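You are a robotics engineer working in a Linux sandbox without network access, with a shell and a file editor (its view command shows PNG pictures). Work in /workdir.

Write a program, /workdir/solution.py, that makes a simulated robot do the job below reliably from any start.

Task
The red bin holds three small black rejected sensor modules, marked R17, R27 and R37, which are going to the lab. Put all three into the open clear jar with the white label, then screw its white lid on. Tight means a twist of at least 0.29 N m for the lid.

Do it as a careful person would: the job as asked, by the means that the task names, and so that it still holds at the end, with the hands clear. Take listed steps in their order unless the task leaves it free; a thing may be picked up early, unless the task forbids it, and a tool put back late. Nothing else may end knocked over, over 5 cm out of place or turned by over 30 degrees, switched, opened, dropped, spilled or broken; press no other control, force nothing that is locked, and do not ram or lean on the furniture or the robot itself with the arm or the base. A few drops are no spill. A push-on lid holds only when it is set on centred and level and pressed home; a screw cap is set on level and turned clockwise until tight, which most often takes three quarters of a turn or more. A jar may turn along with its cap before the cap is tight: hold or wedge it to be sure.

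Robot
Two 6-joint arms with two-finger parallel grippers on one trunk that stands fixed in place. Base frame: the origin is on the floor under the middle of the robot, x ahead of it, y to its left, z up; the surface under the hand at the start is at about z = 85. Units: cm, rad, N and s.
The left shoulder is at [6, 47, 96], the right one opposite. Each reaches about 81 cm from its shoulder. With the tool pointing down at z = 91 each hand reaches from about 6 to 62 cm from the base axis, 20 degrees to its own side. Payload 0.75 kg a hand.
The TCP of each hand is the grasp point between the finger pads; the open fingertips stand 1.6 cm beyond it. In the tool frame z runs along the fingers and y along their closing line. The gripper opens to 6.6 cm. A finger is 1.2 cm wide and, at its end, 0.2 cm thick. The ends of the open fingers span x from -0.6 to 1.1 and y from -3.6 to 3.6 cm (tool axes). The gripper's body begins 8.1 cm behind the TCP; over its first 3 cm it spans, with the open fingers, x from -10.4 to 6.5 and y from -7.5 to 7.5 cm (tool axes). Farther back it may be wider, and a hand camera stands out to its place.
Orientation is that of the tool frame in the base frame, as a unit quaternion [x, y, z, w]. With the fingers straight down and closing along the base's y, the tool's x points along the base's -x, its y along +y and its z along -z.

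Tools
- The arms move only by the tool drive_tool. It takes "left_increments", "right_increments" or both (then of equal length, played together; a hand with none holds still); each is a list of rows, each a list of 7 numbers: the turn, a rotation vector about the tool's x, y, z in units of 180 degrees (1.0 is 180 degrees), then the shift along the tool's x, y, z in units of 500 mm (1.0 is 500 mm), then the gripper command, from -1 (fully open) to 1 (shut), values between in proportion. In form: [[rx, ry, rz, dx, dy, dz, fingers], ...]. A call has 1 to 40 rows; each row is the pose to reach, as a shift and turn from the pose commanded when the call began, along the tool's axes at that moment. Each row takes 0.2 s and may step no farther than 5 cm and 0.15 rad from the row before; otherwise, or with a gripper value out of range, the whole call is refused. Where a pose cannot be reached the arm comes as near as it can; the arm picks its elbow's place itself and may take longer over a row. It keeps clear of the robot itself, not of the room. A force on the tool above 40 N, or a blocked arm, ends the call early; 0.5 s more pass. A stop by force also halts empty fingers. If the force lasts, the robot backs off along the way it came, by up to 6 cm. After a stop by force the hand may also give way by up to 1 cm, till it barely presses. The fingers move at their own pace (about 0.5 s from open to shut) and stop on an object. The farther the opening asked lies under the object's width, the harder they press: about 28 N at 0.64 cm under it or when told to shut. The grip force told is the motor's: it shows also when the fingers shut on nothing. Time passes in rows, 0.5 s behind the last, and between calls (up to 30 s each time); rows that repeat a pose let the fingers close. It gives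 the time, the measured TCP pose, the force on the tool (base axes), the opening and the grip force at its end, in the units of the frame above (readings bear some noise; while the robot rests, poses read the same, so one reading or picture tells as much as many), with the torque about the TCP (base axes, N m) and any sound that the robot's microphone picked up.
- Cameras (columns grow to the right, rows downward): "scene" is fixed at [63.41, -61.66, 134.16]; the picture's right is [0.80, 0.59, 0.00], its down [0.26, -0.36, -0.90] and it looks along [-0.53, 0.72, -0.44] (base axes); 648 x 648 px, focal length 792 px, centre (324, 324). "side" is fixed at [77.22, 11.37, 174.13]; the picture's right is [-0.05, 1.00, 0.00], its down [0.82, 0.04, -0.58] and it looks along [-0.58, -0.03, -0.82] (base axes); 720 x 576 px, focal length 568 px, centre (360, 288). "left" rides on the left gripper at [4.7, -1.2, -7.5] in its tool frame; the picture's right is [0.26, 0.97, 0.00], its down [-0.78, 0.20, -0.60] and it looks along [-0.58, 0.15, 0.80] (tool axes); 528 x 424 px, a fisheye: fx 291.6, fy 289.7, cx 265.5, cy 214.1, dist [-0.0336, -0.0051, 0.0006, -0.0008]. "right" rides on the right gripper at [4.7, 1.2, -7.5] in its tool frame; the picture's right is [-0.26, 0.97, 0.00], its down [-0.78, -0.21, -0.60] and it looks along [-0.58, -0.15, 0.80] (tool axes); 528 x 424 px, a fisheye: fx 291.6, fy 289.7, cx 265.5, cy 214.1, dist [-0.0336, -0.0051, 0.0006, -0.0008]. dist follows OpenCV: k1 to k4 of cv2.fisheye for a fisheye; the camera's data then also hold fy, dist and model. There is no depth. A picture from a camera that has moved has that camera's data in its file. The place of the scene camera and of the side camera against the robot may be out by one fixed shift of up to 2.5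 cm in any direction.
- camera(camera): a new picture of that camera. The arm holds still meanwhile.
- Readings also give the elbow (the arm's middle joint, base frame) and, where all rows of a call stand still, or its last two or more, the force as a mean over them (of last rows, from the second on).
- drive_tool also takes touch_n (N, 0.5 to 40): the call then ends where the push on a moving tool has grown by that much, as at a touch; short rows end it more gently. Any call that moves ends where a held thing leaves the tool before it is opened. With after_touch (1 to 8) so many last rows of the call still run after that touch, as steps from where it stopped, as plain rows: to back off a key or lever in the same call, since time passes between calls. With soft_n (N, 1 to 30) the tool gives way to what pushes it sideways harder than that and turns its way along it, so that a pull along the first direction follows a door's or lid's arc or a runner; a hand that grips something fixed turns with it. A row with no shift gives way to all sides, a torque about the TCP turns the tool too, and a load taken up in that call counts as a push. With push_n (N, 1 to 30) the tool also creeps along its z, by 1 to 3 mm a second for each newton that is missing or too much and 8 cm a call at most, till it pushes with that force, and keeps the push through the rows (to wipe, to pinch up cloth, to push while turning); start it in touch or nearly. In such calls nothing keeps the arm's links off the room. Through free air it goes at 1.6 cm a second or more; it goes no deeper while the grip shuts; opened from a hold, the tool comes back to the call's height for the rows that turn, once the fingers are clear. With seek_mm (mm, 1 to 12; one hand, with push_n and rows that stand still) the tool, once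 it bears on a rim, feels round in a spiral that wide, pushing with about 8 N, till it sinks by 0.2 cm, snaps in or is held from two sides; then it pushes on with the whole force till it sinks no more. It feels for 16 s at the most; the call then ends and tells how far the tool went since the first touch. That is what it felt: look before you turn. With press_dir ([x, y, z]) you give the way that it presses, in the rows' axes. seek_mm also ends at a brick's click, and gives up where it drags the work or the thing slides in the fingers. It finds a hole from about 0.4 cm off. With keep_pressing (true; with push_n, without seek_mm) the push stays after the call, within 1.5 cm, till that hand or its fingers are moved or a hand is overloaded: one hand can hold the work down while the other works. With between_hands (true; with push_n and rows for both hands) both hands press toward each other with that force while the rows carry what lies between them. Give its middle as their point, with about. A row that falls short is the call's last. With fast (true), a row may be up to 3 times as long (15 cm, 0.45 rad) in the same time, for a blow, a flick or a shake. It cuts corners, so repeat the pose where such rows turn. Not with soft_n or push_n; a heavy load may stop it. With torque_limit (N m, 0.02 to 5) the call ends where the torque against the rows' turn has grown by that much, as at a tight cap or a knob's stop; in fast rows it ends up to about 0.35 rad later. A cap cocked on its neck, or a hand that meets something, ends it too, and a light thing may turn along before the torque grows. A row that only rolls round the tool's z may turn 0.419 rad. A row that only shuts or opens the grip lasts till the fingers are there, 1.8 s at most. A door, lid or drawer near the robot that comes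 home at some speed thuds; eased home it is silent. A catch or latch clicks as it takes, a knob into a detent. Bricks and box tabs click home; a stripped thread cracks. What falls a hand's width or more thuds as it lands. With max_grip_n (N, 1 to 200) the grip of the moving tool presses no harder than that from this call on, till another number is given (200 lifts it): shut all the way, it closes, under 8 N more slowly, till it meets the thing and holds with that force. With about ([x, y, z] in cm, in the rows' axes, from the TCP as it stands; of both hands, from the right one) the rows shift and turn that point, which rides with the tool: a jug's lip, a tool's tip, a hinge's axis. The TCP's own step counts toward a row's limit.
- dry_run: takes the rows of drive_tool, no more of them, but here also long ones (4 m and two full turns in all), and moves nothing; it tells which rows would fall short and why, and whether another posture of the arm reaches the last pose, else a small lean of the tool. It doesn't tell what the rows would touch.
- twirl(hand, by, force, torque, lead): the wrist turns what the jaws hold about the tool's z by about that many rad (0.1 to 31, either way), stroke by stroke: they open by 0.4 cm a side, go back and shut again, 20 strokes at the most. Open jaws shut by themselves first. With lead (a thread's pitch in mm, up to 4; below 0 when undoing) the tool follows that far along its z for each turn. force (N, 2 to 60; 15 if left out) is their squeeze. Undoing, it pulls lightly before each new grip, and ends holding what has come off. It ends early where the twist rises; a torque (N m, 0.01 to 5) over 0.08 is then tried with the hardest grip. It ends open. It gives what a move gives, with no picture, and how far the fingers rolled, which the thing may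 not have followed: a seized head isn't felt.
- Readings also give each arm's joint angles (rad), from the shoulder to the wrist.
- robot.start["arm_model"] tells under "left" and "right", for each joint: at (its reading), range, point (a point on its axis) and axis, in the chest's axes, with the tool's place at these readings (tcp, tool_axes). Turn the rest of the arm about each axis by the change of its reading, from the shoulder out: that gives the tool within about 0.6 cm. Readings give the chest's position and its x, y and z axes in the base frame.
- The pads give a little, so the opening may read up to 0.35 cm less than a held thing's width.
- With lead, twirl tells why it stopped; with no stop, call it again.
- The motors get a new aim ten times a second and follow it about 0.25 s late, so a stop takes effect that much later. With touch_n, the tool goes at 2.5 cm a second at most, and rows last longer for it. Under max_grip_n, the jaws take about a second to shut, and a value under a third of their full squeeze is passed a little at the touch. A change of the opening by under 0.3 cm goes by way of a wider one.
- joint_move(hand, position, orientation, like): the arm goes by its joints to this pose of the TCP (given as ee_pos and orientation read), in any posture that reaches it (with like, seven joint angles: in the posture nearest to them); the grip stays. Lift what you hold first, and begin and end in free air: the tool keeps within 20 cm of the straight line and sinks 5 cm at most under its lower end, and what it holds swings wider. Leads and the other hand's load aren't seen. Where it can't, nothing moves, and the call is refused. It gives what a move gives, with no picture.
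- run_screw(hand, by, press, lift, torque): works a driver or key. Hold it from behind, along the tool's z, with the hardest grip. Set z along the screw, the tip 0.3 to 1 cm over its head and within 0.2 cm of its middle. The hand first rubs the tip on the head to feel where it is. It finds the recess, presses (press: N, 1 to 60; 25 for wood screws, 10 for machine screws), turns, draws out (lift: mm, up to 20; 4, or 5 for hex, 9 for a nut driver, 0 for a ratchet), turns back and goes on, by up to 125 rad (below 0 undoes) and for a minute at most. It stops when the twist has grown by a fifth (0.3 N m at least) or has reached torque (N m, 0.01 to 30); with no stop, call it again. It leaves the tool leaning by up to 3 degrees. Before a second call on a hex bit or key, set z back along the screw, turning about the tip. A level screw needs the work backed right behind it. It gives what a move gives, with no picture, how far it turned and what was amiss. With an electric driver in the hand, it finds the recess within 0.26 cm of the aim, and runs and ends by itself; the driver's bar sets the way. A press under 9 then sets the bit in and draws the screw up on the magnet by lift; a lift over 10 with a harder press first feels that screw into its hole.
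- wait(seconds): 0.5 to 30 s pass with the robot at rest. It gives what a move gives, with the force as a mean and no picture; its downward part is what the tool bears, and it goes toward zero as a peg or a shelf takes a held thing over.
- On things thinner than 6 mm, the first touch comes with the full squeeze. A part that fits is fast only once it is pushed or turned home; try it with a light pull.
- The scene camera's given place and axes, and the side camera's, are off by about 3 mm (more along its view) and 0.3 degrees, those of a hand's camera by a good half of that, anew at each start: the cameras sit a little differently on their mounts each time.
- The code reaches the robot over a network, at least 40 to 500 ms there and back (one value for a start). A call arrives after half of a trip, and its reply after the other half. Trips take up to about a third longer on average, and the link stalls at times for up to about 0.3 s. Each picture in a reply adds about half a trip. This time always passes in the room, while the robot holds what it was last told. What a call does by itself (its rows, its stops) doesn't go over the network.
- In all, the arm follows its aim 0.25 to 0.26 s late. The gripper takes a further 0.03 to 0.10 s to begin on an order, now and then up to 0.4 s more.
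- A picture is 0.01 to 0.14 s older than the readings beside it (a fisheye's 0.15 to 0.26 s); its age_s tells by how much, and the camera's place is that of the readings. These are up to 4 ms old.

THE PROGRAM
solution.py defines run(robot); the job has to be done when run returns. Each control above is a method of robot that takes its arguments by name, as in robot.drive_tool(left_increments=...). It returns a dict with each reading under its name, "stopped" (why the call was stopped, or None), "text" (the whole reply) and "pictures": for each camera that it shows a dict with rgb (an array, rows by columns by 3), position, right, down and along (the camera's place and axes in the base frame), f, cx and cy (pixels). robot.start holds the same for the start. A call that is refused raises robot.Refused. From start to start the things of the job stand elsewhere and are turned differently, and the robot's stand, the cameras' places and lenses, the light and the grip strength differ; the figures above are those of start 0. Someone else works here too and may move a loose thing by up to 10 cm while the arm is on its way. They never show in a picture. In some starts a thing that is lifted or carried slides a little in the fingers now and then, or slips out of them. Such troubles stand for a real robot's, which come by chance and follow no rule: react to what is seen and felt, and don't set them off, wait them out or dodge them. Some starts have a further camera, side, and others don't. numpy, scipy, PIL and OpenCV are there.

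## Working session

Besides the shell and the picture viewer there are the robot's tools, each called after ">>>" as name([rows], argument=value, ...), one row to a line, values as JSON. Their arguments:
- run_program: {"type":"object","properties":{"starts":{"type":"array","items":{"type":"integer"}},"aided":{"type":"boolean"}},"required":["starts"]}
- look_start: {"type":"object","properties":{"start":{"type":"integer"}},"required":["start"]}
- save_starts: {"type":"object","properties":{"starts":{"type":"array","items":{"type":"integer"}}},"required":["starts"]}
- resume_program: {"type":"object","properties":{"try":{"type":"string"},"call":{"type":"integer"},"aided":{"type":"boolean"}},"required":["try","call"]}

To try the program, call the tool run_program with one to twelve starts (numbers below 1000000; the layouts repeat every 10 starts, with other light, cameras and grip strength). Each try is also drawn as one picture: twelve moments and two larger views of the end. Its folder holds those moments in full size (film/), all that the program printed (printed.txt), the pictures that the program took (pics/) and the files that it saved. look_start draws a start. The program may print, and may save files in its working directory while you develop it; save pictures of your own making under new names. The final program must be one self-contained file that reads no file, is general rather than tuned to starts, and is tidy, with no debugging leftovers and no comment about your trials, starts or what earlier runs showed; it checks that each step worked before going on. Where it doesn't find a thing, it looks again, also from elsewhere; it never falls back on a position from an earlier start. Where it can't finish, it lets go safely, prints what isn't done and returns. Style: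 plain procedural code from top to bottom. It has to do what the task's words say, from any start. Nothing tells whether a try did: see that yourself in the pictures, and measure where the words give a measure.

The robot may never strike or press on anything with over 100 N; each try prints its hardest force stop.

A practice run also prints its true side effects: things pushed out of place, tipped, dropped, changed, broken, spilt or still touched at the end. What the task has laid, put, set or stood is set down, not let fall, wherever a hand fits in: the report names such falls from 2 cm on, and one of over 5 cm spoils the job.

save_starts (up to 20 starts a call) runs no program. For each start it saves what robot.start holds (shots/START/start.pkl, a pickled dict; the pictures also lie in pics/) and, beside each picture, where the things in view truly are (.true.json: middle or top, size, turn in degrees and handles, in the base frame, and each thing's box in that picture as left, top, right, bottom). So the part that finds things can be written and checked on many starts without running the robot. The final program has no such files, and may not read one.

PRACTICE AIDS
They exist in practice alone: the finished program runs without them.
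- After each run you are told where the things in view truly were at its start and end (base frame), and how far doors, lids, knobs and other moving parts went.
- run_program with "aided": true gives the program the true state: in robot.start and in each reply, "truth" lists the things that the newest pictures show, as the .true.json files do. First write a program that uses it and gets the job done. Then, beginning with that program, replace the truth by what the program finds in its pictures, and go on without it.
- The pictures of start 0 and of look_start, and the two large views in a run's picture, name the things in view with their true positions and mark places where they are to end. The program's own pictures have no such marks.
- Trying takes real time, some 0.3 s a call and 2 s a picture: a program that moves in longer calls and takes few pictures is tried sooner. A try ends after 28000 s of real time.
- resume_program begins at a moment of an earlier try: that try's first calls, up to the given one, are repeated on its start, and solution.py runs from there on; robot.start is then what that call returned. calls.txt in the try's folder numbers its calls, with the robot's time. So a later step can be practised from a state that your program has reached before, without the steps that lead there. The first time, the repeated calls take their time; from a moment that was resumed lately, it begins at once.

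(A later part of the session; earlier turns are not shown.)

>>> run_program(starts=[30,29,39,40,26,23], aided=true)

```text
start 30: the program ran to its end; ended at 1105 s after 456 calls; force stops 0; side effects: none; picture: runs/033_start30/film.png
truly, at the start (base frame, cm): rejected sensor module middle [41.1, 7.6, 85.7], turned -90.0 degrees; nozzle tip jar middle [43.5, -12.0, 89.4], turned -2.0 degrees; rejected sensor module middle [41.2, 3.6, 85.7], turned -90.0 degrees; rejected sensor module middle [41.3, -0.4, 85.7], turned -90.0 degrees; red reject bin middle [41.2, 3.0, 87.5], turned -90.0 degrees; lid middle [35.0, -29.0, 85.7], turned -90.0 degrees; hex key middle [53.2, -21.0, 85.2], turned -70.0 degrees; foam swab middle [59.5, -17.3, 85.4], turned -75.0 degrees; green module tray middle [56.0, -36.0, 85.4], turned -90.0 degrees; sensor module middle [60.0, -30.6, 85.7], turned -90.0 degrees; sensor module middle [60.0, -34.2, 85.7], turned -90.0 degrees; top drawer middle [39.4, 9.6, 70.6], slid to 0.0 (shut 0.0, open 38.0); sensor module middle [60.0, -37.8, 85.7], turned -90.0 degrees
truly, at the end (base frame, cm): rejected sensor module middle [41.8, -13.2, 85.8], turned -102.0 degrees; nozzle tip jar middle [42.3, -12.2, 89.4], turned 1.0 degrees; rejected sensor module middle [43.9, -12.2, 86.1], turned 5.0 degrees; rejected sensor module middle [42.4, -11.5, 86.7], turned 14.0 degrees; lid middle [42.3, -12.2, 93.4], turned -35.0 degrees; hex key middle [53.2, -21.0, 85.2], turned -70.0 degrees; green module tray middle [56.0, -36.0, 85.4], turned -90.0 degrees; red reject bin middle [41.2, 3.0, 87.5], turned -90.0 degrees; sensor module middle [56.0, -48.1, 85.7], turned -90.0 degrees
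truly, parts that move: top drawer slides from 0 (shut) to 380 (open) mm: 0 at the start, 0 to 0 on the way, 0 at the end; red main switch turns from 0 (shut) to 90 (open) degrees: 90 at the start, 90 to 90 on the way, 90 at the end; middle drawer slides from 0 (shut) to 380 (open) mm: 0 at the start, 0 to 0 on the way, 0 at the end
A module slipped from the fingers.
The lid slipped from the fingers.
Done: the 3 modules are in the jar, and its lid was tightened to 0.53 N m.

start 29: the program ran to its end; ended at 973 s after 445 calls; force stops 0; side effects: none; picture: runs/033_start29/film.png
truly, at the start (base frame, cm): rejected sensor module middle [45.5, 17.6, 85.7], turned -90.0 degrees; nozzle tip jar middle [34.4, -3.6, 89.4], turned -59.0 degrees; rejected sensor module middle [45.6, 13.6, 85.7], turned -90.0 degrees; rejected sensor module middle [45.7, 9.6, 85.7], turned -90.0 degrees; lid middle [40.0, -19.0, 85.7], turned -90.0 degrees; red reject bin middle [45.6, 13.0, 87.5], turned -90.0 degrees; hex key middle [57.6, -11.0, 85.2], turned -70.0 degrees
truly, at the end (base frame, cm): rejected sensor module middle [29.6, -1.0, 85.8], turned -158.0 degrees; nozzle tip jar middle [29.7, -1.3, 89.4], turned -62.0 degrees; rejected sensor module middle [30.2, -1.7, 87.6], turned -180.0 degrees; rejected sensor module middle [29.7, -1.5, 86.7], turned -158.0 degrees; lid middle [29.7, -1.3, 93.4], turned -6.0 degrees; red reject bin middle [45.7, 12.7, 87.5], turned -90.0 degrees; sensor module middle [56.4, -38.1, 85.7], turned -90.0 degrees
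truly, parts that move: left test button slides from 0 (shut) to 4 (open) mm: -0 at the start, -0 to -0 on the way, -0 at the end; top drawer slides from 0 (shut) to 380 (open) mm: 0 at the start, 0 to 0 on the way, 0 at the end; red main switch turns from 0 (shut) to 90 (open) degrees: 90 at the start, 90 to 90 on the way, 90 at the end; middle drawer slides from 0 (shut) to 380 (open) mm: 0 at the start, 0 to 0 on the way, 0 at the end; left cupboard door turns from 0 (shut) to 100 (open) degrees: 0 at the start, 0 to 0 on the way, 0 at the end
A module slipped from the fingers.
The lid slipped from the fingers.
Done: the 3 modules are in the jar, and its lid was tightened to 0.49 N m.

start 39: the program ran to its end; ended at 1355 s after 507 calls; force stops 0; side effects: none; picture: runs/033_start39/film.png
truly, at the start (base frame, cm): rejected sensor module middle [45.5, 17.6, 85.7], turned -90.0 degrees; nozzle tip jar middle [34.4, -3.6, 89.4], turned -59.0 degrees; rejected sensor module middle [45.6, 13.6, 85.7], turned -90.0 degrees; rejected sensor module middle [45.7, 9.6, 85.7], turned -90.0 degrees; lid middle [40.0, -19.0, 85.7], turned -90.0 degrees; red reject bin middle [45.6, 13.0, 87.5], turned -90.0 degrees; hex key middle [57.6, -11.0, 85.2], turned -70.0 degrees
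truly, at the end (base frame, cm): rejected sensor module middle [33.4, -4.6, 85.8], turned -154.0 degrees; nozzle tip jar middle [33.3, -4.6, 89.4], turned -58.0 degrees; rejected sensor module middle [33.7, -4.9, 88.5], turned -154.0 degrees; rejected sensor module middle [33.7, -5.4, 86.7], turned -152.0 degrees; lid middle [33.3, -4.6, 93.4], turned -116.0 degrees; red reject bin middle [45.8, 12.9, 87.5], turned -90.0 degrees; sensor module middle [56.4, -38.1, 85.7], turned -90.0 degrees; sensor module middle [56.4, -41.7, 85.7], turned -90.0 degrees
truly, parts that move: top drawer slides from 0 (shut) to 380 (open) mm: 0 at the start, 0 to 0 on the way, 0 at the end; red main switch turns from 0 (shut) to 90 (open) degrees: 90 at the start, 90 to 90 on the way, 90 at the end; left station flow knob turns from 0 (shut) to 270 (open) degrees: 0 at the start, 0 to 0 on the way, 0 at the end; middle drawer slides from 0 (shut) to 380 (open) mm: 0 at the start, 0 to 0 on the way, 0 at the end
A module slipped from the fingers.
The lid slipped from the fingers.
Done: the 3 modules are in the jar, and its lid was tightened to 0.48 N m.

start 40: the program ran to its end; ended at 1426 s after 535 calls; force stops 0; side effects: none; picture: runs/033_start40/film.png
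truly, at the start (base frame, cm): rejected sensor module middle [41.1, 7.6, 85.7], turned -90.0 degrees; nozzle tip jar middle [43.5, -12.0, 89.4], turned -2.0 degrees; rejected sensor module middle [41.2, 3.6, 85.7], turned -90.0 degrees; rejected sensor module middle [41.3, -0.4, 85.7], turned -90.0 degrees; red reject bin middle [41.2, 3.0, 87.5], turned -90.0 degrees; lid middle [35.0, -29.0, 85.7], turned -90.0 degrees; hex key middle [53.2, -21.0, 85.2], turned -70.0 degrees; top drawer middle [39.4, 9.6, 70.6], slid to 0.0 (shut 0.0, open 38.0); green module tray middle [56.0, -36.0, 85.4], turned -90.0 degrees; foam swab middle [59.5, -17.3, 85.4], turned -75.0 degrees
truly, at the end (base frame, cm): rejected sensor module middle [43.2, -11.3, 86.7], turned -129.0 degrees; nozzle tip jar middle [42.7, -12.2, 89.4], turned -7.0 degrees; rejected sensor module middle [42.9, -11.8, 87.6], turned 139.0 degrees; rejected sensor module middle [42.3, -12.2, 85.8], turned -48.0 degrees; lid middle [42.7, -12.2, 93.4], turned -156.0 degrees; sensor module middle [52.0, -48.1, 85.7], turned -90.0 degrees; hex key middle [53.2, -21.0, 85.2], turned -70.0 degrees; green module tray middle [56.0, -36.0, 85.4], turned -90.0 degrees; red reject bin middle [40.7, 3.0, 87.5], turned -89.0 degrees; sensor module middle [56.0, -48.1, 85.7], turned -90.0 degrees
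truly, parts that move: top drawer slides from 0 (shut) to 380 (open) mm: 0 at the start, 0 to 0 on the way, 0 at the end; left station flow knob turns from 0 (shut) to 270 (open) degrees: 0 at the start, 0 to 0 on the way, 0 at the end; red main switch turns from 0 (shut) to 90 (open) degrees: 90 at the start, 90 to 90 on the way, 90 at the end; middle drawer slides from 0 (shut) to 380 (open) mm: 0 at the start, 0 to 0 on the way, 0 at the end
A module slipped from the fingers.
The lid slipped from the fingers.
Done: the 3 modules are in the jar, and its lid was tightened to 0.51 N m.

start 26: the program ran to its end; ended at 1061 s after 411 calls; force stops 0; side effects: none; picture: runs/033_start26/film.png
truly, at the start (base frame, cm): rejected sensor module middle [42.9, 22.3, 85.7], turned -90.0 degrees; nozzle tip jar middle [34.6, -5.5, 89.4], turned 17.0 degrees; rejected sensor module middle [43.0, 18.3, 85.7], turned -90.0 degrees; rejected sensor module middle [43.1, 14.3, 85.7], turned -90.0 degrees; red reject bin middle [43.0, 17.7, 87.5], turned -90.0 degrees; lid middle [40.0, -19.0, 85.7], turned -90.0 degrees; hex key middle [55.0, -6.3, 85.2], turned -70.0 degrees; green module tray middle [57.8, -21.3, 85.4], turned -90.0 degrees; top drawer middle [44.4, 19.6, 70.6], slid to 0.0 (shut 0.0, open 38.0); sensor module middle [61.8, -15.9, 85.7], turned -90.0 degrees; foam swab middle [61.3, -2.6, 85.4], turned -75.0 degrees; sensor module middle [61.8, -19.5, 85.7], turned -90.0 degrees
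truly, at the end (base frame, cm): rejected sensor module middle [35.0, -5.6, 85.8], turned -145.0 degrees; nozzle tip jar middle [35.0, -5.7, 89.4], turned 16.0 degrees; rejected sensor module middle [35.7, -7.3, 86.7], turned -146.0 degrees; rejected sensor module middle [34.0, -4.2, 86.7], turned -144.0 degrees; red reject bin middle [43.1, 17.6, 87.5], turned -90.0 degrees; lid middle [35.0, -5.7, 93.4], turned 4.0 degrees; sensor module middle [53.8, -37.0, 85.7], turned -90.0 degrees; sensor module middle [53.8, -33.4, 85.7], turned -90.0 degrees; sensor module middle [57.8, -37.0, 85.7], turned -90.0 degrees; sensor module middle [57.8, -33.4, 85.7], turned -90.0 degrees; black module tray middle [57.8, -38.8, 85.4], turned -90.0 degrees
truly, parts that move: top drawer slides from 0 (shut) to 380 (open) mm: 0 at the start, 0 to 0 on the way, 0 at the end; red main switch turns from 0 (shut) to 90 (open) degrees: 90 at the start, 90 to 90 on the way, 90 at the end
A module slipped from the fingers.
The lid slipped from the fingers.
Done: the 3 modules are in the jar, and its lid was tightened to 0.55 N m.

start 23: the program ran to its end; ended at 983 s after 421 calls; force stops 0; side effects: none; picture: runs/033_start23/film.png
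truly, at the start (base frame, cm): rejected sensor module middle [47.9, 15.3, 85.7], turned -90.0 degrees; nozzle tip jar middle [40.2, -7.2, 89.4], turned 39.0 degrees; rejected sensor module middle [48.0, 11.3, 85.7], turned -90.0 degrees; rejected sensor module middle [48.1, 7.3, 85.7], turned -90.0 degrees; red reject bin middle [48.0, 10.7, 87.5], turned -90.0 degrees; lid middle [45.0, -24.0, 85.7], turned -90.0 degrees; hex key middle [60.0, -13.3, 85.2], turned -70.0 degrees
truly, at the end (base frame, cm): rejected sensor module middle [39.4, -8.4, 85.8], turned 100.0 degrees; nozzle tip jar middle [39.8, -8.9, 89.4], turned 39.0 degrees; rejected sensor module middle [39.9, -10.4, 86.1], turned -145.0 degrees; rejected sensor module middle [39.0, -8.3, 86.7], turned -43.0 degrees; lid middle [39.8, -8.9, 93.4], turned 11.0 degrees; red reject bin middle [48.1, 10.7, 87.5], turned -90.0 degrees; sensor module middle [58.8, -40.4, 85.7], turned -90.0 degrees; sensor module middle [58.8, -44.0, 85.7], turned -90.0 degrees
truly, parts that move: top drawer slides from 0 (shut) to 380 (open) mm: 0 at the start, 0 to 0 on the way, 0 at the end
A module slipped from the fingers.
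Done: the 3 modules are in the jar, and its lid was tightened to 0.46 N m.
```

```bash
cd /workdir && dev/ev 033_start29; dev/ev 033_start39; grep -nE "TRUTH jar|INJECT|search_jar|put_jar_back|put_lid_back|carry_jar|hold_jar" runs/033_start29/trace.txt | cut -c1-140
```

```text
== 033_start29
 168.8 jar [29.6, -1.7, 89.4] -58.0 0; 168.8 <7.25> [34.14 -3.46] = None ; 168.8 carry_jar = False; 168.8 search_jar; 168.8 search_circle jar <7.25>; 206.1 search_circle = [29.35 -1.54]; 322.6 !INJECT drop mid [37.22 1.25 97.63]; 323.7 ** ['heard: thud']; 373.8 bin [45.7, 12.7, 87.5] -90.0 0; 396.4 stray_modules []; 408.4 stray_modules = [<[37.25 1.4] 116.57>]; 554.6 !INJECT drop lid near [31.83 -7.12 98.53]; 555.9 ** ['heard: thud']; 593.0 search_circle lid <1.50>; 599.1 jar [29.7, -1.4, 89.4] -58.0 0; 599.1 lid [31.2, -8.3, 85.7] -89.0 0; 621.6 search_circle = [30.94 -8.12]; 664.6 search_circle lid <1.50>; 676.9 lid [40.0, -18.9, 85.7] -89.0 0; 699.1 search_circle = [ 39.65 -18.74];
== 033_start39
 203.6 jar [33.3, -4.7, 89.4] -59.0 0; 333.9 !INJECT drop mid [39.11 -0.04 98.07]; 409.8 fell_in = False; 409.8 search_jar; 409.8 search_circle jar <7.25>; 455.6 search_circle = [32.81 -4.49]; 480.3 stray_modules []; 496.5 stray_modules = [<[38.66 0.76] 116.57>]; 571.2 stray_modules []; 891.6 stray_modules = []; 974.0 !INJECT drop lid near [ 35.48 -10.06 98.04]; 975.3 ** ['heard: thud'];1013.5 search_circle lid <1.50>;1020.3 lid [35.8, -12.6, 85.7] -60.0 0;1044.6 search_circle = [ 35.35 -12.41];
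8:  28.2    TRUTH jar [34.4, -3.6, 89.4] -59.0 0
49: 113.8  !INJECT layout 9
53: 113.8    carry_jar [33.14 -4.46 85.  ]
58: 168.8     TRUTH jar [29.6, -1.7, 89.4] -58.0 0
62: 168.8    carry_jar = False
63: 168.8    search_jar
170: 322.6   !INJECT drop mid [37.22  1.25 97.63]
313: 469.7   hold_jar
333: 520.0   hold_jar = True
353: 554.6   !INJECT drop lid near [31.83 -7.12 98.53]
368: 599.1     TRUTH jar [29.7, -1.4, 89.4] -58.0 0
383: 621.6    put_lid_back
425: 699.1   hold_jar
446: 747.0   hold_jar = True
585: 953.0  put_jar_back
```

```bash
cd /workdir && dev/mk final && python - <<'E'
import ast,re,collections
s=open('solution.py').read(); t=ast.parse(s)
names=[n.name for n in t.body if isinstance(n,(ast.FunctionDef,ast.ClassDef))]
for n in t.body:
    if isinstance(n,ast.Assign):
        names+=[x.id for x in ast.walk(n.targets[0]) if isinstance(x,ast.Name)]
print('unused:',[n for n in names if len(re.findall(r'\b'+n+r'\b',s))<2])
print(len(s.splitlines()),'lines; longest',max(map(len,s.splitlines())))
print([l for l in s.splitlines() if re.search(r'open\(|truth|pickle|import os|debug|TODO',l)])
E
python -m pyflakes solution.py; grep -n "#" solution.py | grep -v -- "-----"; sed -n '/^def look_down/,/^def watch_jar/p;/^def times_at/,/^def close_in/p' solution.py
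```

```text
unused: ['run']
1364 lines; longest 119
[]
17:# Sizes of the things.
26:# Circles to find things by: the white ring round the jar's neck, and the lid's top on the table and on the jar.
31:# The part of the table that is searched.
34:# Twists in N m: what counts as tight, and what is aimed for.
37:# The arms. A soft joint trails its command by LAG, plus or minus a friction that grows with the reach.
46:# Distances from shoulder to wrist: up to which an arm works with ease, and the most that is asked of it.
49:# Outermost points of a hand in the tool frame: fingertips, knuckles, rail and the two cameras.
54:# How far an arm may be from its readings: joint offsets, shift, and turn and shift of its camera.
339:        # Marks lie on the table or above it, never under it.
450:        # One view tells the direction well and the distance badly, so take that from the known height.
834:# Hand poses (x, y, z, yaw, tilt) that show the table, in postures that differ enough to measure the arms.
1090:        # Pressed only lightly, the module slides and the bin stays.
1097:        # Fingers that lean sideways stay on the floor, so that the upper one does not pass over the module.
def look_down(place, distance, across=None):
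    """A view of a place from above, by the nearer hand leaning no more than its reach asks for.

    With across, the picture's long side lies along that bearing.
    """
    arm = min(world.left, world.right, key=lambda arm: apart(place, arm.points[1]))
    bearing = heading(arm, place)
    roll = 0 if across is None else (bearing - across) % 180 - 90
    park(other(arm))
    fingers(arm, OPEN)
    for tilt in range(0, 50, 5):
        R = aim(bearing, tilt) @ turn(UP * np.radians(roll))
        p = place - R @ (CAMERA + distance * np.array([-0.12, 0, 1]))
        if stretch(arm, p, R) < EASY + 1.5:
            break
    travel(arm, p, R)
    return look(arm)


def watch_jar():
def times_at(places, place):
    return sum(apart(each, place) < 1 for each in places)


def stray_modules(missed):
    """Search round the bin and the jar for a module that has fallen or been moved, and check it from near by.

    Places where the fingers have missed twice are passed over.
    """
    middle = (world.bin.place + world.jar) / 2
    spots = [middle + [x, y, 0] for x in (-9, 0, 9) for y in range(-20, 21, 10)]
    for spot in sorted(spots, key=lambda spot: apart(spot, middle)):
        for module in find_modules(look_down(spot, 24), spot, 15):
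            near = apart(module.place, world.jar) < 28 or apart(module.place, world.bin.place) < 18
            if near and times_at(missed, module.place) < 2 and plan_module(module, []):
                seen = find_modules(look_down(module.place, 18), module.place, 4)
                if seen and apart(seen[0].place, module.place) < 1.2:
                    return seen[:1]
    return []
def close_in(module, plan):
python3.13: No module named pyflakes
```

```bash
cd /workdir && python - <<'E'
import dis,builtins,re,types
s=open('solution.py').read(); ns={}; c=compile(s,'s','exec'); exec(c,ns)
def walk(c):
    yield c
    for k in c.co_consts:
        if isinstance(k,types.CodeType): yield from walk(k)
print('undefined',{i.argval for k in walk(c) for i in dis.get_instructions(k) if i.opname=='LOAD_GLOBAL' and i.argval not in ns and not hasattr(builtins,i.argval)})
print(sorted(set(re.findall(r'world\.(\w+)',s))))
E
md5sum solution.py; cp solution.py solution_final_034.py
```

```text
undefined set()
['bin', 'dark', 'front', 'holding', 'jar', 'jar_home', 'jar_mark', 'left', 'lid', 'lid_home', 'reading', 'right', 'robot']
6855f4c4638f63a3ee270b2d52dbca8e  solution.py
```

>>> run_program(starts=[46,47,48,49,50,51,52,53,54,55,56,57])

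```text
start 46: the program ran to its end; ended at 645 s after 290 calls; force stops 0; side effects: none; picture: runs/034_start46/film.png
truly, at the start (base frame, cm): rejected sensor module middle [42.9, 22.3, 85.7], turned -90.0 degrees; nozzle tip jar middle [34.6, -5.5, 89.4], turned 17.0 degrees; rejected sensor module middle [43.0, 18.3, 85.7], turned -90.0 degrees; rejected sensor module middle [43.1, 14.3, 85.7], turned -90.0 degrees; red reject bin middle [43.0, 17.7, 87.5], turned -90.0 degrees; lid middle [40.0, -19.0, 85.7], turned -90.0 degrees; hex key middle [55.0, -6.3, 85.2], turned -70.0 degrees; green module tray middle [57.8, -21.3, 85.4], turned -90.0 degrees; top drawer middle [44.4, 19.6, 70.6], slid to 0.0 (shut 0.0, open 38.0); sensor module middle [61.8, -15.9, 85.7], turned -90.0 degrees; sensor module middle [53.8, -33.4, 85.7], turned -90.0 degrees; foam swab middle [61.3, -2.6, 85.4], turned -75.0 degrees; sensor module middle [61.8, -19.5, 85.7], turned -90.0 degrees
truly, at the end (base frame, cm): rejected sensor module middle [34.4, -6.1, 85.8], turned -162.0 degrees; nozzle tip jar middle [34.6, -5.7, 89.4], turned 16.0 degrees; rejected sensor module middle [34.3, -4.5, 86.6], turned -78.0 degrees; rejected sensor module middle [35.8, -5.6, 87.4], turned 180.0 degrees; red reject bin middle [43.2, 17.6, 87.5], turned -90.0 degrees; lid middle [34.6, -5.7, 93.4], turned 5.0 degrees; sensor module middle [53.8, -37.0, 85.7], turned -90.0 degrees; sensor module middle [53.8, -33.4, 85.7], turned -90.0 degrees; sensor module middle [57.8, -37.0, 85.7], turned -90.0 degrees; sensor module middle [57.8, -33.4, 85.7], turned -90.0 degrees; black module tray middle [57.8, -38.8, 85.4], turned -90.0 degrees
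truly, parts that move: top drawer slides from 0 (shut) to 380 (open) mm: 0 at the start, 0 to 0 on the way, 0 at the end
Done: the 3 modules are in the jar, and its lid was tightened to 0.51 N m.

start 47: the program ran to its end; ended at 659 s after 291 calls; force stops 0; side effects: none; picture: runs/034_start47/film.png
truly, at the start (base frame, cm): rejected sensor module middle [42.9, 21.4, 85.7], turned -90.0 degrees; nozzle tip jar middle [32.9, -9.1, 89.4], turned 0.0 degrees; rejected sensor module middle [43.0, 17.4, 85.7], turned -90.0 degrees; rejected sensor module middle [43.1, 13.4, 85.7], turned -90.0 degrees; lid middle [40.0, -19.0, 85.7], turned -90.0 degrees; red reject bin middle [43.0, 16.8, 87.5], turned -90.0 degrees; hex key middle [55.0, -7.2, 85.2], turned -70.0 degrees; green module tray middle [57.8, -22.2, 85.4], turned -90.0 degrees; sensor module middle [53.8, -34.3, 85.7], turned -90.0 degrees; sensor module middle [61.8, -16.8, 85.7], turned -90.0 degrees; foam swab middle [61.3, -3.5, 85.4], turned -75.0 degrees; sensor module middle [61.8, -20.4, 85.7], turned -90.0 degrees
truly, at the end (base frame, cm): rejected sensor module middle [32.7, -8.7, 85.8], turned -143.0 degrees; nozzle tip jar middle [32.9, -9.1, 89.4], turned -5.0 degrees; rejected sensor module middle [33.2, -9.4, 87.9], turned -71.0 degrees; rejected sensor module middle [33.0, -9.6, 86.7], turned 141.0 degrees; lid middle [32.9, -9.1, 93.4], turned -10.0 degrees; red reject bin middle [43.0, 17.2, 87.5], turned -90.0 degrees; sensor module middle [53.8, -34.3, 85.7], turned -90.0 degrees; sensor module middle [53.8, -37.9, 85.7], turned -90.0 degrees; sensor module middle [53.8, -41.5, 85.7], turned -90.0 degrees; sensor module middle [53.8, -45.1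, 85.7], turned -90.0 degrees; sensor module middle [57.8, -34.3, 85.7], turned -90.0 degrees; sensor module middle [57.8, -37.9, 85.7], turned -90.0 degrees; black module tray middle [57.8, -39.7, 85.4], turned -90.0 degrees; sensor module middle [57.8, -41.5, 85.7], turned -90.0 degrees; sensor module middle [57.8, -45.1, 85.7], turned -90.0 degrees; green module tray middle [57.8, -22.2, 85.4], turned -90.0 degrees
truly, parts that move: red main switch turns from 0 (shut) to 90 (open) degrees: 90 at the start, 90 to 90 on the way, 90 at the end; top drawer slides from 0 (shut) to 380 (open) mm: 0 at the start, 0 to 0 on the way, 0 at the end
Done: the 3 modules are in the jar, and its lid was tightened to 0.58 N m.

start 48: the program ran to its end; ended at 601 s after 280 calls; force stops 0; side effects: none; picture: runs/034_start48/film.png
truly, at the start (base frame, cm): rejected sensor module middle [47.9, 18.2, 85.7], turned -90.0 degrees; nozzle tip jar middle [37.7, -12.8, 89.4], turned 136.0 degrees; rejected sensor module middle [48.0, 14.2, 85.7], turned -90.0 degrees; rejected sensor module middle [48.1, 10.2, 85.7], turned -90.0 degrees; lid middle [45.0, -24.0, 85.7], turned -90.0 degrees; red reject bin middle [48.0, 13.6, 87.5], turned -90.0 degrees; hex key middle [60.0, -10.4, 85.2], turned -70.0 degrees; green module tray middle [62.8, -25.4, 85.4], turned -90.0 degrees; sensor module middle [58.8, -37.5, 85.7], turned -90.0 degrees
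truly, at the end (base frame, cm): rejected sensor module middle [37.4, -13.3, 85.8], turned -167.0 degrees; nozzle tip jar middle [37.8, -12.8, 89.4], turned 135.0 degrees; rejected sensor module middle [37.3, -14.3, 87.6], turned -113.0 degrees; rejected sensor module middle [38.7, -12.8, 86.5], turned 86.0 degrees; lid middle [37.8, -12.8, 93.4], turned 8.0 degrees; red reject bin middle [48.2, 13.5, 87.5], turned -90.0 degrees; sensor module middle [58.8, -37.5, 85.7], turned -90.0 degrees; sensor module middle [58.8, -41.1, 85.7], turned -90.0 degrees
truly, parts that move: top drawer slides from 0 (shut) to 380 (open) mm: 0 at the start, 0 to 0 on the way, 0 at the end; middle drawer slides from 0 (shut) to 380 (open) mm: 0 at the start, 0 to 0 on the way, 0 at the end
Done: the 3 modules are in the jar, and its lid was tightened to 0.53 N m.

start 49: the program ran to its end; ended at 645 s after 314 calls; force stops 0; side effects: none; picture: runs/034_start49/film.png
truly, at the start (base frame, cm): rejected sensor module middle [45.5, 17.6, 85.7], turned -90.0 degrees; nozzle tip jar middle [34.4, -3.6, 89.4], turned -59.0 degrees; rejected sensor module middle [45.6, 13.6, 85.7], turned -90.0 degrees; rejected sensor module middle [45.7, 9.6, 85.7], turned -90.0 degrees; red reject bin middle [45.6, 13.0, 87.5], turned -90.0 degrees; lid middle [40.0, -19.0, 85.7], turned -90.0 degrees; hex key middle [57.6, -11.0, 85.2], turned -70.0 degrees; top drawer middle [44.4, 19.6, 70.6], slid to 0.0 (shut 0.0, open 38.0)
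truly, at the end (base frame, cm): rejected sensor module middle [33.3, -4.6, 85.8], turned -164.0 degrees; nozzle tip jar middle [33.4, -4.0, 89.4], turned -68.0 degrees; rejected sensor module middle [33.4, -4.7, 86.7], turned -158.0 degrees; rejected sensor module middle [33.0, -2.2, 86.7], turned -167.0 degrees; lid middle [33.4, -4.0, 93.4], turned 3.0 degrees; red reject bin middle [45.7, 12.9, 87.5], turned -90.0 degrees; sensor module middle [56.4, -38.1, 85.7], turned -90.0 degrees; sensor module middle [56.4, -41.7, 85.7], turned -90.0 degrees; sensor module middle [56.4, -45.3, 85.7], turned -90.0 degrees; sensor module middle [56.4, -48.9, 85.7], turned -90.0 degrees
truly, parts that move: top drawer slides from 0 (shut) to 380 (open) mm: 0 at the start, 0 to 0 on the way, 0 at the end; red main switch turns from 0 (shut) to 90 (open) degrees: 90 at the start, 90 to 90 on the way, 90 at the end; middle drawer slides from 0 (shut) to 380 (open) mm: 0 at the start, 0 to 0 on the way, 0 at the end
Done: the 3 modules are in the jar, and its lid was tightened to 0.45 N m.

start 50: the program ran to its end; ended at 834 s after 339 calls; force stops 0; side effects: none; picture: runs/034_start50/film.png
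truly, at the start (base frame, cm): rejected sensor module middle [41.1, 7.6, 85.7], turned -90.0 degrees; nozzle tip jar middle [43.5, -12.0, 89.4], turned -2.0 degrees; rejected sensor module middle [41.2, 3.6, 85.7], turned -90.0 degrees; rejected sensor module middle [41.3, -0.4, 85.7], turned -90.0 degrees; lid middle [35.0, -29.0, 85.7], turned -90.0 degrees; red reject bin middle [41.2, 3.0, 87.5], turned -90.0 degrees; hex key middle [53.2, -21.0, 85.2], turned -70.0 degrees; foam swab middle [59.5, -17.3, 85.4], turned -75.0 degrees; green module tray middle [56.0, -36.0, 85.4], turned -90.0 degrees; sensor module middle [60.0, -30.6, 85.7], turned -90.0 degrees; sensor module middle [60.0, -34.2, 85.7], turned -90.0 degrees; top drawer middle [39.4, 9.6, 70.6], slid to 0.0 (shut 0.0, open 38.0); sensor module middle [60.0, -37.8, 85.7], turned -90.0 degrees
truly, at the end (base frame, cm): rejected sensor module middle [42.5, -11.5, 85.8], turned 134.0 degrees; nozzle tip jar middle [42.5, -12.5, 89.4], turned -7.0 degrees; rejected sensor module middle [43.9, -12.5, 86.6], turned -46.0 degrees; rejected sensor module middle [41.7, -13.5, 86.6], turned -117.0 degrees; lid middle [42.5, -12.5, 93.4], turned -1.0 degrees; hex key middle [53.2, -21.0, 85.2], turned -70.0 degrees; green module tray middle [56.0, -36.0, 85.4], turned -90.0 degrees; red reject bin middle [41.2, 3.0, 87.5], turned -90.0 degrees; sensor module middle [56.0, -48.1, 85.7], turned -90.0 degrees
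truly, parts that move: top drawer slides from 0 (shut) to 380 (open) mm: 0 at the start, 0 to 0 on the way, 0 at the end
Done: the 3 modules are in the jar, and its lid was tightened to 0.53 N m.

start 51: the program ran to its end; ended at 719 s after 333 calls; force stops 1, the hardest at 40 N; side effects: none; picture: runs/034_start51/film.png
truly, at the start (base frame, cm): rejected sensor module middle [50.5, 7.6, 85.7], turned -90.0 degrees; nozzle tip jar middle [43.8, -17.2, 89.4], turned -114.0 degrees; rejected sensor module middle [50.6, 3.6, 85.7], turned -90.0 degrees; rejected sensor module middle [50.7, -0.4, 85.7], turned -90.0 degrees; lid middle [45.0, -29.0, 85.7], turned -90.0 degrees; red reject bin middle [50.6, 3.0, 87.5], turned -90.0 degrees; hex key middle [62.6, -21.0, 85.2], turned -70.0 degrees
truly, at the end (base frame, cm): rejected sensor module middle [43.3, -14.7, 86.7], turned -65.0 degrees; nozzle tip jar middle [43.5, -16.1, 89.4], turned -118.0 degrees; rejected sensor module middle [44.0, -16.3, 86.7], turned 92.0 degrees; rejected sensor module middle [43.7, -16.6, 85.8], turned 86.0 degrees; lid middle [43.5, -16.1, 93.4], turned 5.0 degrees
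truly, parts that move: top drawer slides from 0 (shut) to 380 (open) mm: 0 at the start, 0 to 0 on the way, 0 at the end
Done: the 3 modules are in the jar, and its lid was tightened to 0.48 N m.

start 52: the program ran to its end; ended at 701 s after 327 calls; force stops 0; side effects: none; picture: runs/034_start52/film.png
truly, at the start (base frame, cm): rejected sensor module middle [42.9, 13.9, 85.7], turned -90.0 degrees; nozzle tip jar middle [36.8, -18.1, 89.4], turned 32.0 degrees; rejected sensor module middle [43.0, 9.9, 85.7], turned -90.0 degrees; rejected sensor module middle [43.1, 5.9, 85.7], turned -90.0 degrees; red reject bin middle [43.0, 9.3, 87.5], turned -90.0 degrees; lid middle [40.0, -29.0, 85.7], turned -90.0 degrees; hex key middle [55.0, -14.7, 85.2], turned -70.0 degrees; green module tray middle [57.8, -29.7, 85.4], turned -90.0 degrees; sensor module middle [61.8, -24.3, 85.7], turned -90.0 degrees; sensor module middle [53.8, -41.8, 85.7], turned -90.0 degrees; foam swab middle [61.3, -11.0, 85.4], turned -75.0 degrees; sensor module middle [61.8, -27.9, 85.7], turned -90.0 degrees
truly, at the end (base frame, cm): rejected sensor module middle [37.3, -17.3, 85.8], turned 60.0 degrees; nozzle tip jar middle [36.6, -16.9, 89.4], turned 24.0 degrees; rejected sensor module middle [35.2, -16.4, 86.1], turned 31.0 degrees; rejected sensor module middle [37.1, -17.4, 86.7], turned -180.0 degrees; lid middle [36.6, -16.9, 93.4], turned -8.0 degrees; sensor module middle [53.8, -41.8, 85.7], turned -90.0 degrees; red reject bin middle [43.1, 9.0, 87.5], turned -90.0 degrees; sensor module middle [53.8, -45.4, 85.7], turned -90.0 degrees; sensor module middle [53.8, -49.0, 85.7], turned -90.0 degrees; sensor module middle [53.8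, -52.6, 85.7], turned -90.0 degrees; sensor module middle [57.8, -41.8, 85.7], turned -90.0 degrees; green module tray middle [57.8, -29.7, 85.4], turned -90.0 degrees; sensor module middle [57.8, -45.4, 85.7], turned -90.0 degrees; hex key middle [55.0, -14.7, 85.2], turned -70.0 degrees; black module tray middle [57.8, -47.2, 85.4], turned -90.0 degrees
truly, parts that move: top drawer slides from 0 (shut) to 380 (open) mm: 0 at the start, 0 to 0 on the way, 0 at the end
Done: the 3 modules are in the jar, and its lid was tightened to 0.52 N m.

start 53: the program ran to its end; ended at 689 s after 315 calls; force stops 0; side effects: none; picture: runs/034_start53/film.png
truly, at the start (base frame, cm): rejected sensor module middle [47.9, 15.3, 85.7], turned -90.0 degrees; nozzle tip jar middle [40.2, -7.2, 89.4], turned 39.0 degrees; rejected sensor module middle [48.0, 11.3, 85.7], turned -90.0 degrees; rejected sensor module middle [48.1, 7.3, 85.7], turned -90.0 degrees; red reject bin middle [48.0, 10.7, 87.5], turned -90.0 degrees; lid middle [45.0, -24.0, 85.7], turned -90.0 degrees; hex key middle [60.0, -13.3, 85.2], turned -70.0 degrees
truly, at the end (base frame, cm): rejected sensor module middle [38.0, -7.5, 85.8], turned -143.0 degrees; nozzle tip jar middle [38.7, -8.2, 89.4], turned 39.0 degrees; rejected sensor module middle [39.9, -7.2, 86.1], turned -161.0 degrees; rejected sensor module middle [37.6, -9.2, 86.1], turned 19.0 degrees; lid middle [38.7, -8.2, 93.4], turned -10.0 degrees; red reject bin middle [48.3, 10.6, 87.5], turned -90.0 degrees
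truly, parts that move: top drawer slides from 0 (shut) to 380 (open) mm: 0 at the start, 0 to 0 on the way, 0 at the end; middle drawer slides from 0 (shut) to 380 (open) mm: 0 at the start, 0 to 0 on the way, 0 at the end
Done: the 3 modules are in the jar, and its lid was tightened to 0.54 N m.

start 54: the program ran to its end; ended at 786 s after 364 calls; force stops 0; side effects: none; picture: runs/034_start54/film.png
truly, at the start (base frame, cm): rejected sensor module middle [47.9, 16.5, 85.7], turned -90.0 degrees; nozzle tip jar middle [47.5, -14.4, 89.4], turned 76.0 degrees; rejected sensor module middle [48.0, 12.5, 85.7], turned -90.0 degrees; rejected sensor module middle [48.1, 8.5, 85.7], turned -90.0 degrees; lid middle [45.0, -24.0, 85.7], turned -90.0 degrees; red reject bin middle [48.0, 11.9, 87.5], turned -90.0 degrees; hex key middle [60.0, -12.1, 85.2], turned -70.0 degrees; green module tray middle [62.8, -27.1, 85.4], turned -90.0 degrees; sensor module middle [58.8, -39.2, 85.7], turned -90.0 degrees
truly, at the end (base frame, cm): rejected sensor module middle [46.6, -14.8, 86.4], turned 168.0 degrees; nozzle tip jar middle [46.4, -13.9, 89.4], turned 77.0 degrees; rejected sensor module middle [47.2, -13.5, 85.8], turned 78.0 degrees; rejected sensor module middle [45.2, -13.6, 86.2], turned 168.0 degrees; lid middle [46.4, -13.9, 93.4], turned 3.0 degrees; red reject bin middle [48.1, 12.3, 87.5], turned -90.0 degrees; sensor module middle [58.8, -39.2, 85.7], turned -90.0 degrees; sensor module middle [58.8, -42.8, 85.7], turned -90.0 degrees; sensor module middle [58.8, -46.4, 85.7], turned -90.0 degrees
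truly, parts that move: top drawer slides from 0 (shut) to 380 (open) mm: 0 at the start, 0 to 0 on the way, 0 at the end
Done: the 3 modules are in the jar, and its lid was tightened to 0.48 N m.

start 55: the program ran to its end; ended at 719 s after 339 calls; force stops 0; side effects: none; picture: runs/034_start55/film.png
truly, at the start (base frame, cm): rejected sensor module middle [42.9, 10.9, 85.7], turned -90.0 degrees; nozzle tip jar middle [45.7, -14.4, 89.4], turned 28.0 degrees; rejected sensor module middle [43.0, 6.9, 85.7], turned -90.0 degrees; rejected sensor module middle [43.1, 2.9, 85.7], turned -90.0 degrees; lid middle [40.0, -24.0, 85.7], turned -90.0 degrees; red reject bin middle [43.0, 6.3, 87.5], turned -90.0 degrees; hex key middle [55.0, -17.7, 85.2], turned -70.0 degrees; green module tray middle [57.8, -32.7, 85.4], turned -90.0 degrees; foam swab middle [61.3, -14.0, 85.4], turned -75.0 degrees; sensor module middle [61.8, -27.3, 85.7], turned -90.0 degrees; sensor module middle [61.8, -30.9, 85.7], turned -90.0 degrees; sensor module middle [61.8, -34.5, 85.7], turned -90.0 degrees
truly, at the end (base frame, cm): rejected sensor module middle [44.2, -13.3, 85.8], turned 172.0 degrees; nozzle tip jar middle [44.8, -14.0, 89.4], turned 6.0 degrees; rejected sensor module middle [46.1, -13.9, 86.3], turned -169.0 degrees; rejected sensor module middle [44.6, -15.0, 86.6], turned 177.0 degrees; lid middle [44.8, -14.0, 93.4], turned -22.0 degrees; red reject bin middle [43.1, 6.2, 87.5], turned -90.0 degrees; green module tray middle [57.8, -32.7, 85.4], turned -90.0 degrees; hex key middle [55.0, -17.7, 85.2], turned -70.0 degrees
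truly, parts that move: red main switch turns from 0 (shut) to 90 (open) degrees: 90 at the start, 90 to 90 on the way, 90 at the end; top drawer slides from 0 (shut) to 380 (open) mm: 0 at the start, 0 to 0 on the way, 0 at the end
Done: the 3 modules are in the jar, and its lid was tightened to 0.50 N m.

start 56: the program ran to its end; ended at 572 s after 282 calls; force stops 0; side effects: none; picture: runs/034_start56/film.png
truly, at the start (base frame, cm): rejected sensor module middle [42.9, 22.3, 85.7], turned -90.0 degrees; nozzle tip jar middle [34.6, -5.5, 89.4], turned 17.0 degrees; rejected sensor module middle [43.0, 18.3, 85.7], turned -90.0 degrees; rejected sensor module middle [43.1, 14.3, 85.7], turned -90.0 degrees; red reject bin middle [43.0, 17.7, 87.5], turned -90.0 degrees; lid middle [40.0, -19.0, 85.7], turned -90.0 degrees; hex key middle [55.0, -6.3, 85.2], turned -70.0 degrees; green module tray middle [57.8, -21.3, 85.4], turned -90.0 degrees; foam swab middle [61.3, -2.6, 85.4], turned -75.0 degrees; sensor module middle [61.8, -15.9, 85.7], turned -90.0 degrees; top drawer middle [44.4, 19.6, 70.6], slid to 0.0 (shut 0.0, open 38.0); sensor module middle [61.8, -19.5, 85.7], turned -90.0 degrees
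truly, at the end (base frame, cm): rejected sensor module middle [34.7, -5.8, 85.8], turned 91.0 degrees; nozzle tip jar middle [34.9, -5.6, 89.4], turned 17.0 degrees; rejected sensor module middle [34.5, -5.4, 86.7], turned -160.0 degrees; rejected sensor module middle [36.3, -5.1, 87.0], turned 1.0 degrees; red reject bin middle [43.1, 17.6, 87.5], turned -90.0 degrees; lid middle [34.9, -5.6, 93.4], turned 5.0 degrees; sensor module middle [53.8, -37.0, 85.7], turned -90.0 degrees; sensor module middle [53.8, -33.4, 85.7], turned -90.0 degrees; sensor module middle [57.8, -37.0, 85.7], turned -90.0 degrees; sensor module middle [57.8, -33.4, 85.7], turned -90.0 degrees; black module tray middle [57.8, -38.8, 85.4], turned -90.0 degrees
truly, parts that move: top drawer slides from 0 (shut) to 380 (open) mm: 0 at the start, 0 to 0 on the way, 0 at the end
Done: the 3 modules are in the jar, and its lid was tightened to 0.51 N m.

start 57: the program ran to its end; ended at 650 s after 287 calls; force stops 0; side effects: none; picture: runs/034_start57/film.png
truly, at the start (base frame, cm): rejected sensor module middle [42.9, 21.4, 85.7], turned -90.0 degrees; nozzle tip jar middle [32.9, -9.1, 89.4], turned 0.0 degrees; rejected sensor module middle [43.0, 17.4, 85.7], turned -90.0 degrees; rejected sensor module middle [43.1, 13.4, 85.7], turned -90.0 degrees; lid middle [40.0, -19.0, 85.7], turned -90.0 degrees; red reject bin middle [43.0, 16.8, 87.5], turned -90.0 degrees; hex key middle [55.0, -7.2, 85.2], turned -70.0 degrees; green module tray middle [57.8, -22.2, 85.4], turned -90.0 degrees; sensor module middle [61.8, -16.8, 85.7], turned -90.0 degrees; foam swab middle [61.3, -3.5, 85.4], turned -75.0 degrees; sensor module middle [53.8, -34.3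, 85.7], turned -90.0 degrees; sensor module middle [61.8, -20.4, 85.7], turned -90.0 degrees
truly, at the end (base frame, cm): rejected sensor module middle [33.6, -8.7, 85.8], turned 77.0 degrees; nozzle tip jar middle [32.8, -9.3, 89.4], turned 0.0 degrees; rejected sensor module middle [33.5, -10.4, 86.4], turned -55.0 degrees; rejected sensor module middle [31.8, -9.1, 86.6], turned -109.0 degrees; lid middle [32.8, -9.3, 93.4], turned 4.0 degrees; red reject bin middle [43.2, 16.7, 87.5], turned -90.0 degrees; sensor module middle [53.8, -34.3, 85.7], turned -90.0 degrees; sensor module middle [53.8, -37.9, 85.7], turned -90.0 degrees; sensor module middle [53.8, -41.5, 85.7], turned -90.0 degrees; sensor module middle [53.8, -45.1, 85.7], turned -90.0 degrees; sensor module middle [57.8, -34.3, 85.7], turned -90.0 degrees; sensor module middle [57.8, -37.9, 85.7], turned -90.0 degrees; black module tray middle [57.8, -39.7, 85.4], turned -90.0 degrees; sensor module middle [57.8, -41.5, 85.7], turned -90.0 degrees; sensor module middle [57.8, -45.1, 85.7], turned -90.0 degrees; green module tray middle [57.8, -22.2, 85.4], turned -90.0 degrees
truly, parts that move: red main switch turns from 0 (shut) to 90 (open) degrees: 90 at the start, 90 to 90 on the way, 90 at the end; top drawer slides from 0 (shut) to 380 (open) mm: 0 at the start, 0 to 0 on the way, 0 at the end
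Done: the 3 modules are in the jar, and its lid was tightened to 0.48 N m.
```

```bash
cd /workdir && ls runs/034_start51 runs/034_start51/film; grep -vE "drive_tool$|wait$|camera$" runs/034_start51/calls.txt | head; cat runs/034_start51/printed.txt; ls runs/034_start51/pics | wc -l
```

```text
runs/034_start51:
calls.txt
film
film.png
pics
printed.txt
solution.py

runs/034_start51/film:
00_0s.png
01_31s.png
02_64s.png
03_93s.png
04_141s.png
05_184s.png
06_248s.png
07_309s.png
08_385s.png
09_476s.png
10_589s.png
11_719s.png
Done: the 3 modules are in the jar, and its lid was tightened to 0.48 N m.
116
```

View /workdir/runs/034_start51/film.png

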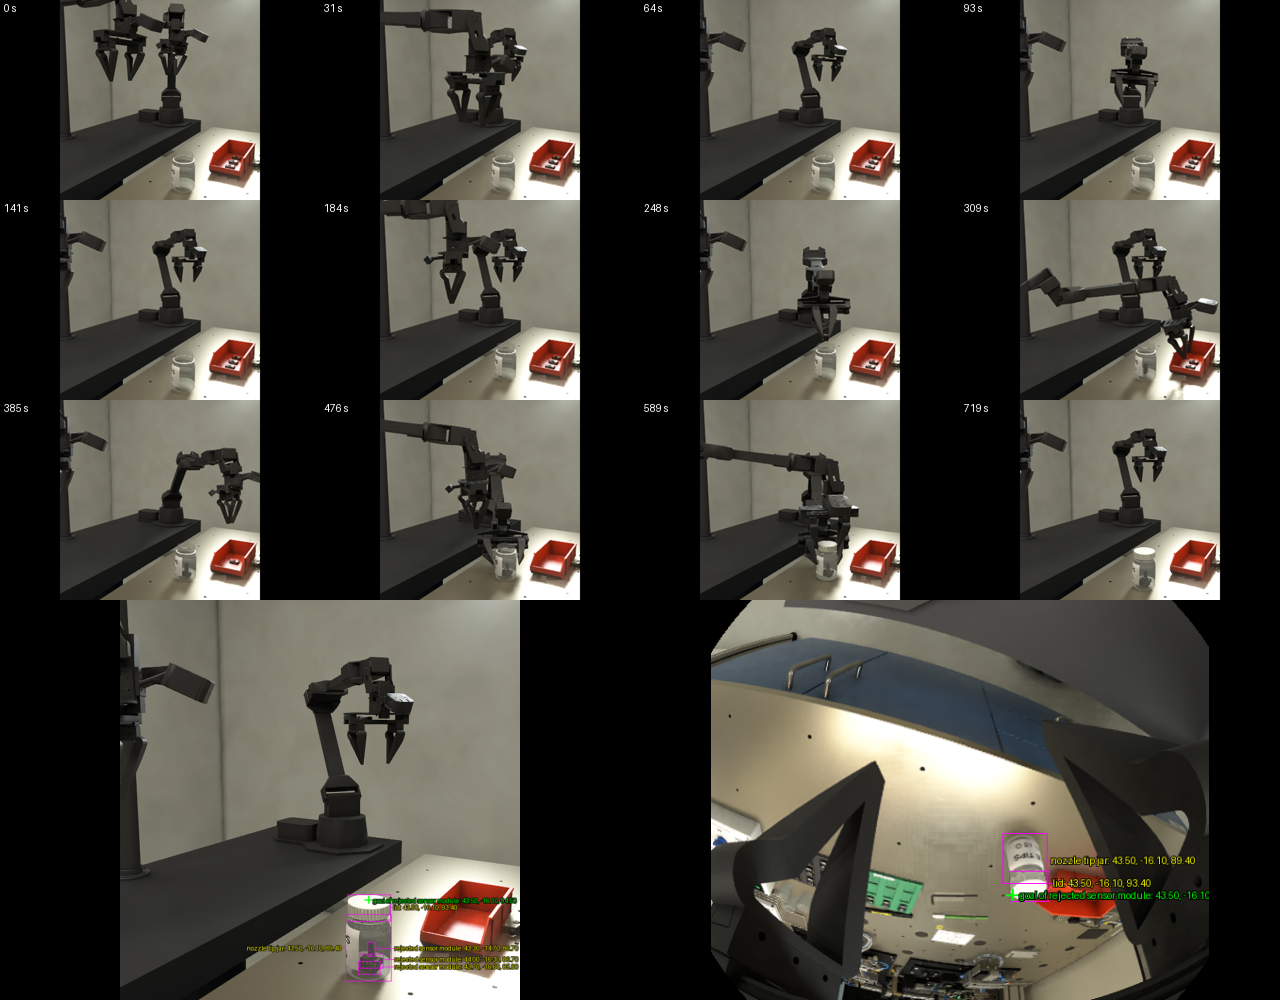

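```bash
cd /workdir && dev/mk
```

```text
(no output)
```

>>> run_program(starts=[51,55], aided=true)

```text
start 51: the program ran to its end; ended at 885 s after 383 calls; force stops 1, the hardest at 40 N; side effects: none; picture: runs/035_start51/film.png
truly, at the start (base frame, cm): rejected sensor module middle [50.5, 7.6, 85.7], turned -90.0 degrees; nozzle tip jar middle [43.8, -17.2, 89.4], turned -114.0 degrees; rejected sensor module middle [50.6, 3.6, 85.7], turned -90.0 degrees; rejected sensor module middle [50.7, -0.4, 85.7], turned -90.0 degrees; lid middle [45.0, -29.0, 85.7], turned -90.0 degrees; red reject bin middle [50.6, 3.0, 87.5], turned -90.0 degrees; hex key middle [62.6, -21.0, 85.2], turned -70.0 degrees
truly, at the end (base frame, cm): rejected sensor module middle [42.2, -15.9, 86.1], turned 14.0 degrees; nozzle tip jar middle [43.8, -16.0, 89.4], turned -120.0 degrees; rejected sensor module middle [43.9, -17.1, 86.5], turned -98.0 degrees; rejected sensor module middle [44.4, -15.2, 86.7], turned -40.0 degrees; lid middle [43.8, -16.0, 93.4], turned 6.0 degrees
truly, parts that move: top drawer slides from 0 (shut) to 380 (open) mm: 0 at the start, 0 to 0 on the way, 0 at the end; middle drawer slides from 0 (shut) to 380 (open) mm: 0 at the start, 0 to 0 on the way, 0 at the end
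Done: the 3 modules are in the jar, and its lid was tightened to 0.47 N m.

start 55: the program ran to its end; ended at 697 s after 330 calls; force stops 0; side effects: none; picture: runs/035_start55/film.png
truly, at the start (base frame, cm): rejected sensor module middle [42.9, 10.9, 85.7], turned -90.0 degrees; nozzle tip jar middle [45.7, -14.4, 89.4], turned 28.0 degrees; rejected sensor module middle [43.0, 6.9, 85.7], turned -90.0 degrees; rejected sensor module middle [43.1, 2.9, 85.7], turned -90.0 degrees; lid middle [40.0, -24.0, 85.7], turned -90.0 degrees; red reject bin middle [43.0, 6.3, 87.5], turned -90.0 degrees; hex key middle [55.0, -17.7, 85.2], turned -70.0 degrees; green module tray middle [57.8, -32.7, 85.4], turned -90.0 degrees; foam swab middle [61.3, -14.0, 85.4], turned -75.0 degrees; sensor module middle [61.8, -27.3, 85.7], turned -90.0 degrees; sensor module middle [61.8, -30.9, 85.7], turned -90.0 degrees; sensor module middle [61.8, -34.5, 85.7], turned -90.0 degrees
truly, at the end (base frame, cm): rejected sensor module middle [45.3, -15.2, 85.8], turned -167.0 degrees; nozzle tip jar middle [44.8, -14.4, 89.4], turned 19.0 degrees; rejected sensor module middle [44.7, -13.5, 86.5], turned -167.0 degrees; rejected sensor module middle [45.1, -15.6, 87.6], turned -171.0 degrees; lid middle [44.8, -14.4, 93.4], turned -5.0 degrees; red reject bin middle [43.1, 6.2, 87.5], turned -90.0 degrees; green module tray middle [57.8, -32.7, 85.4], turned -90.0 degrees; hex key middle [55.0, -17.7, 85.2], turned -70.0 degrees
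truly, parts that move: red main switch turns from 0 (shut) to 90 (open) degrees: 90 at the start, 90 to 90 on the way, 90 at the end; top drawer slides from 0 (shut) to 380 (open) mm: 0 at the start, 0 to 0 on the way, 0 at the end
Done: the 3 modules are in the jar, and its lid was tightened to 0.52 N m.
```

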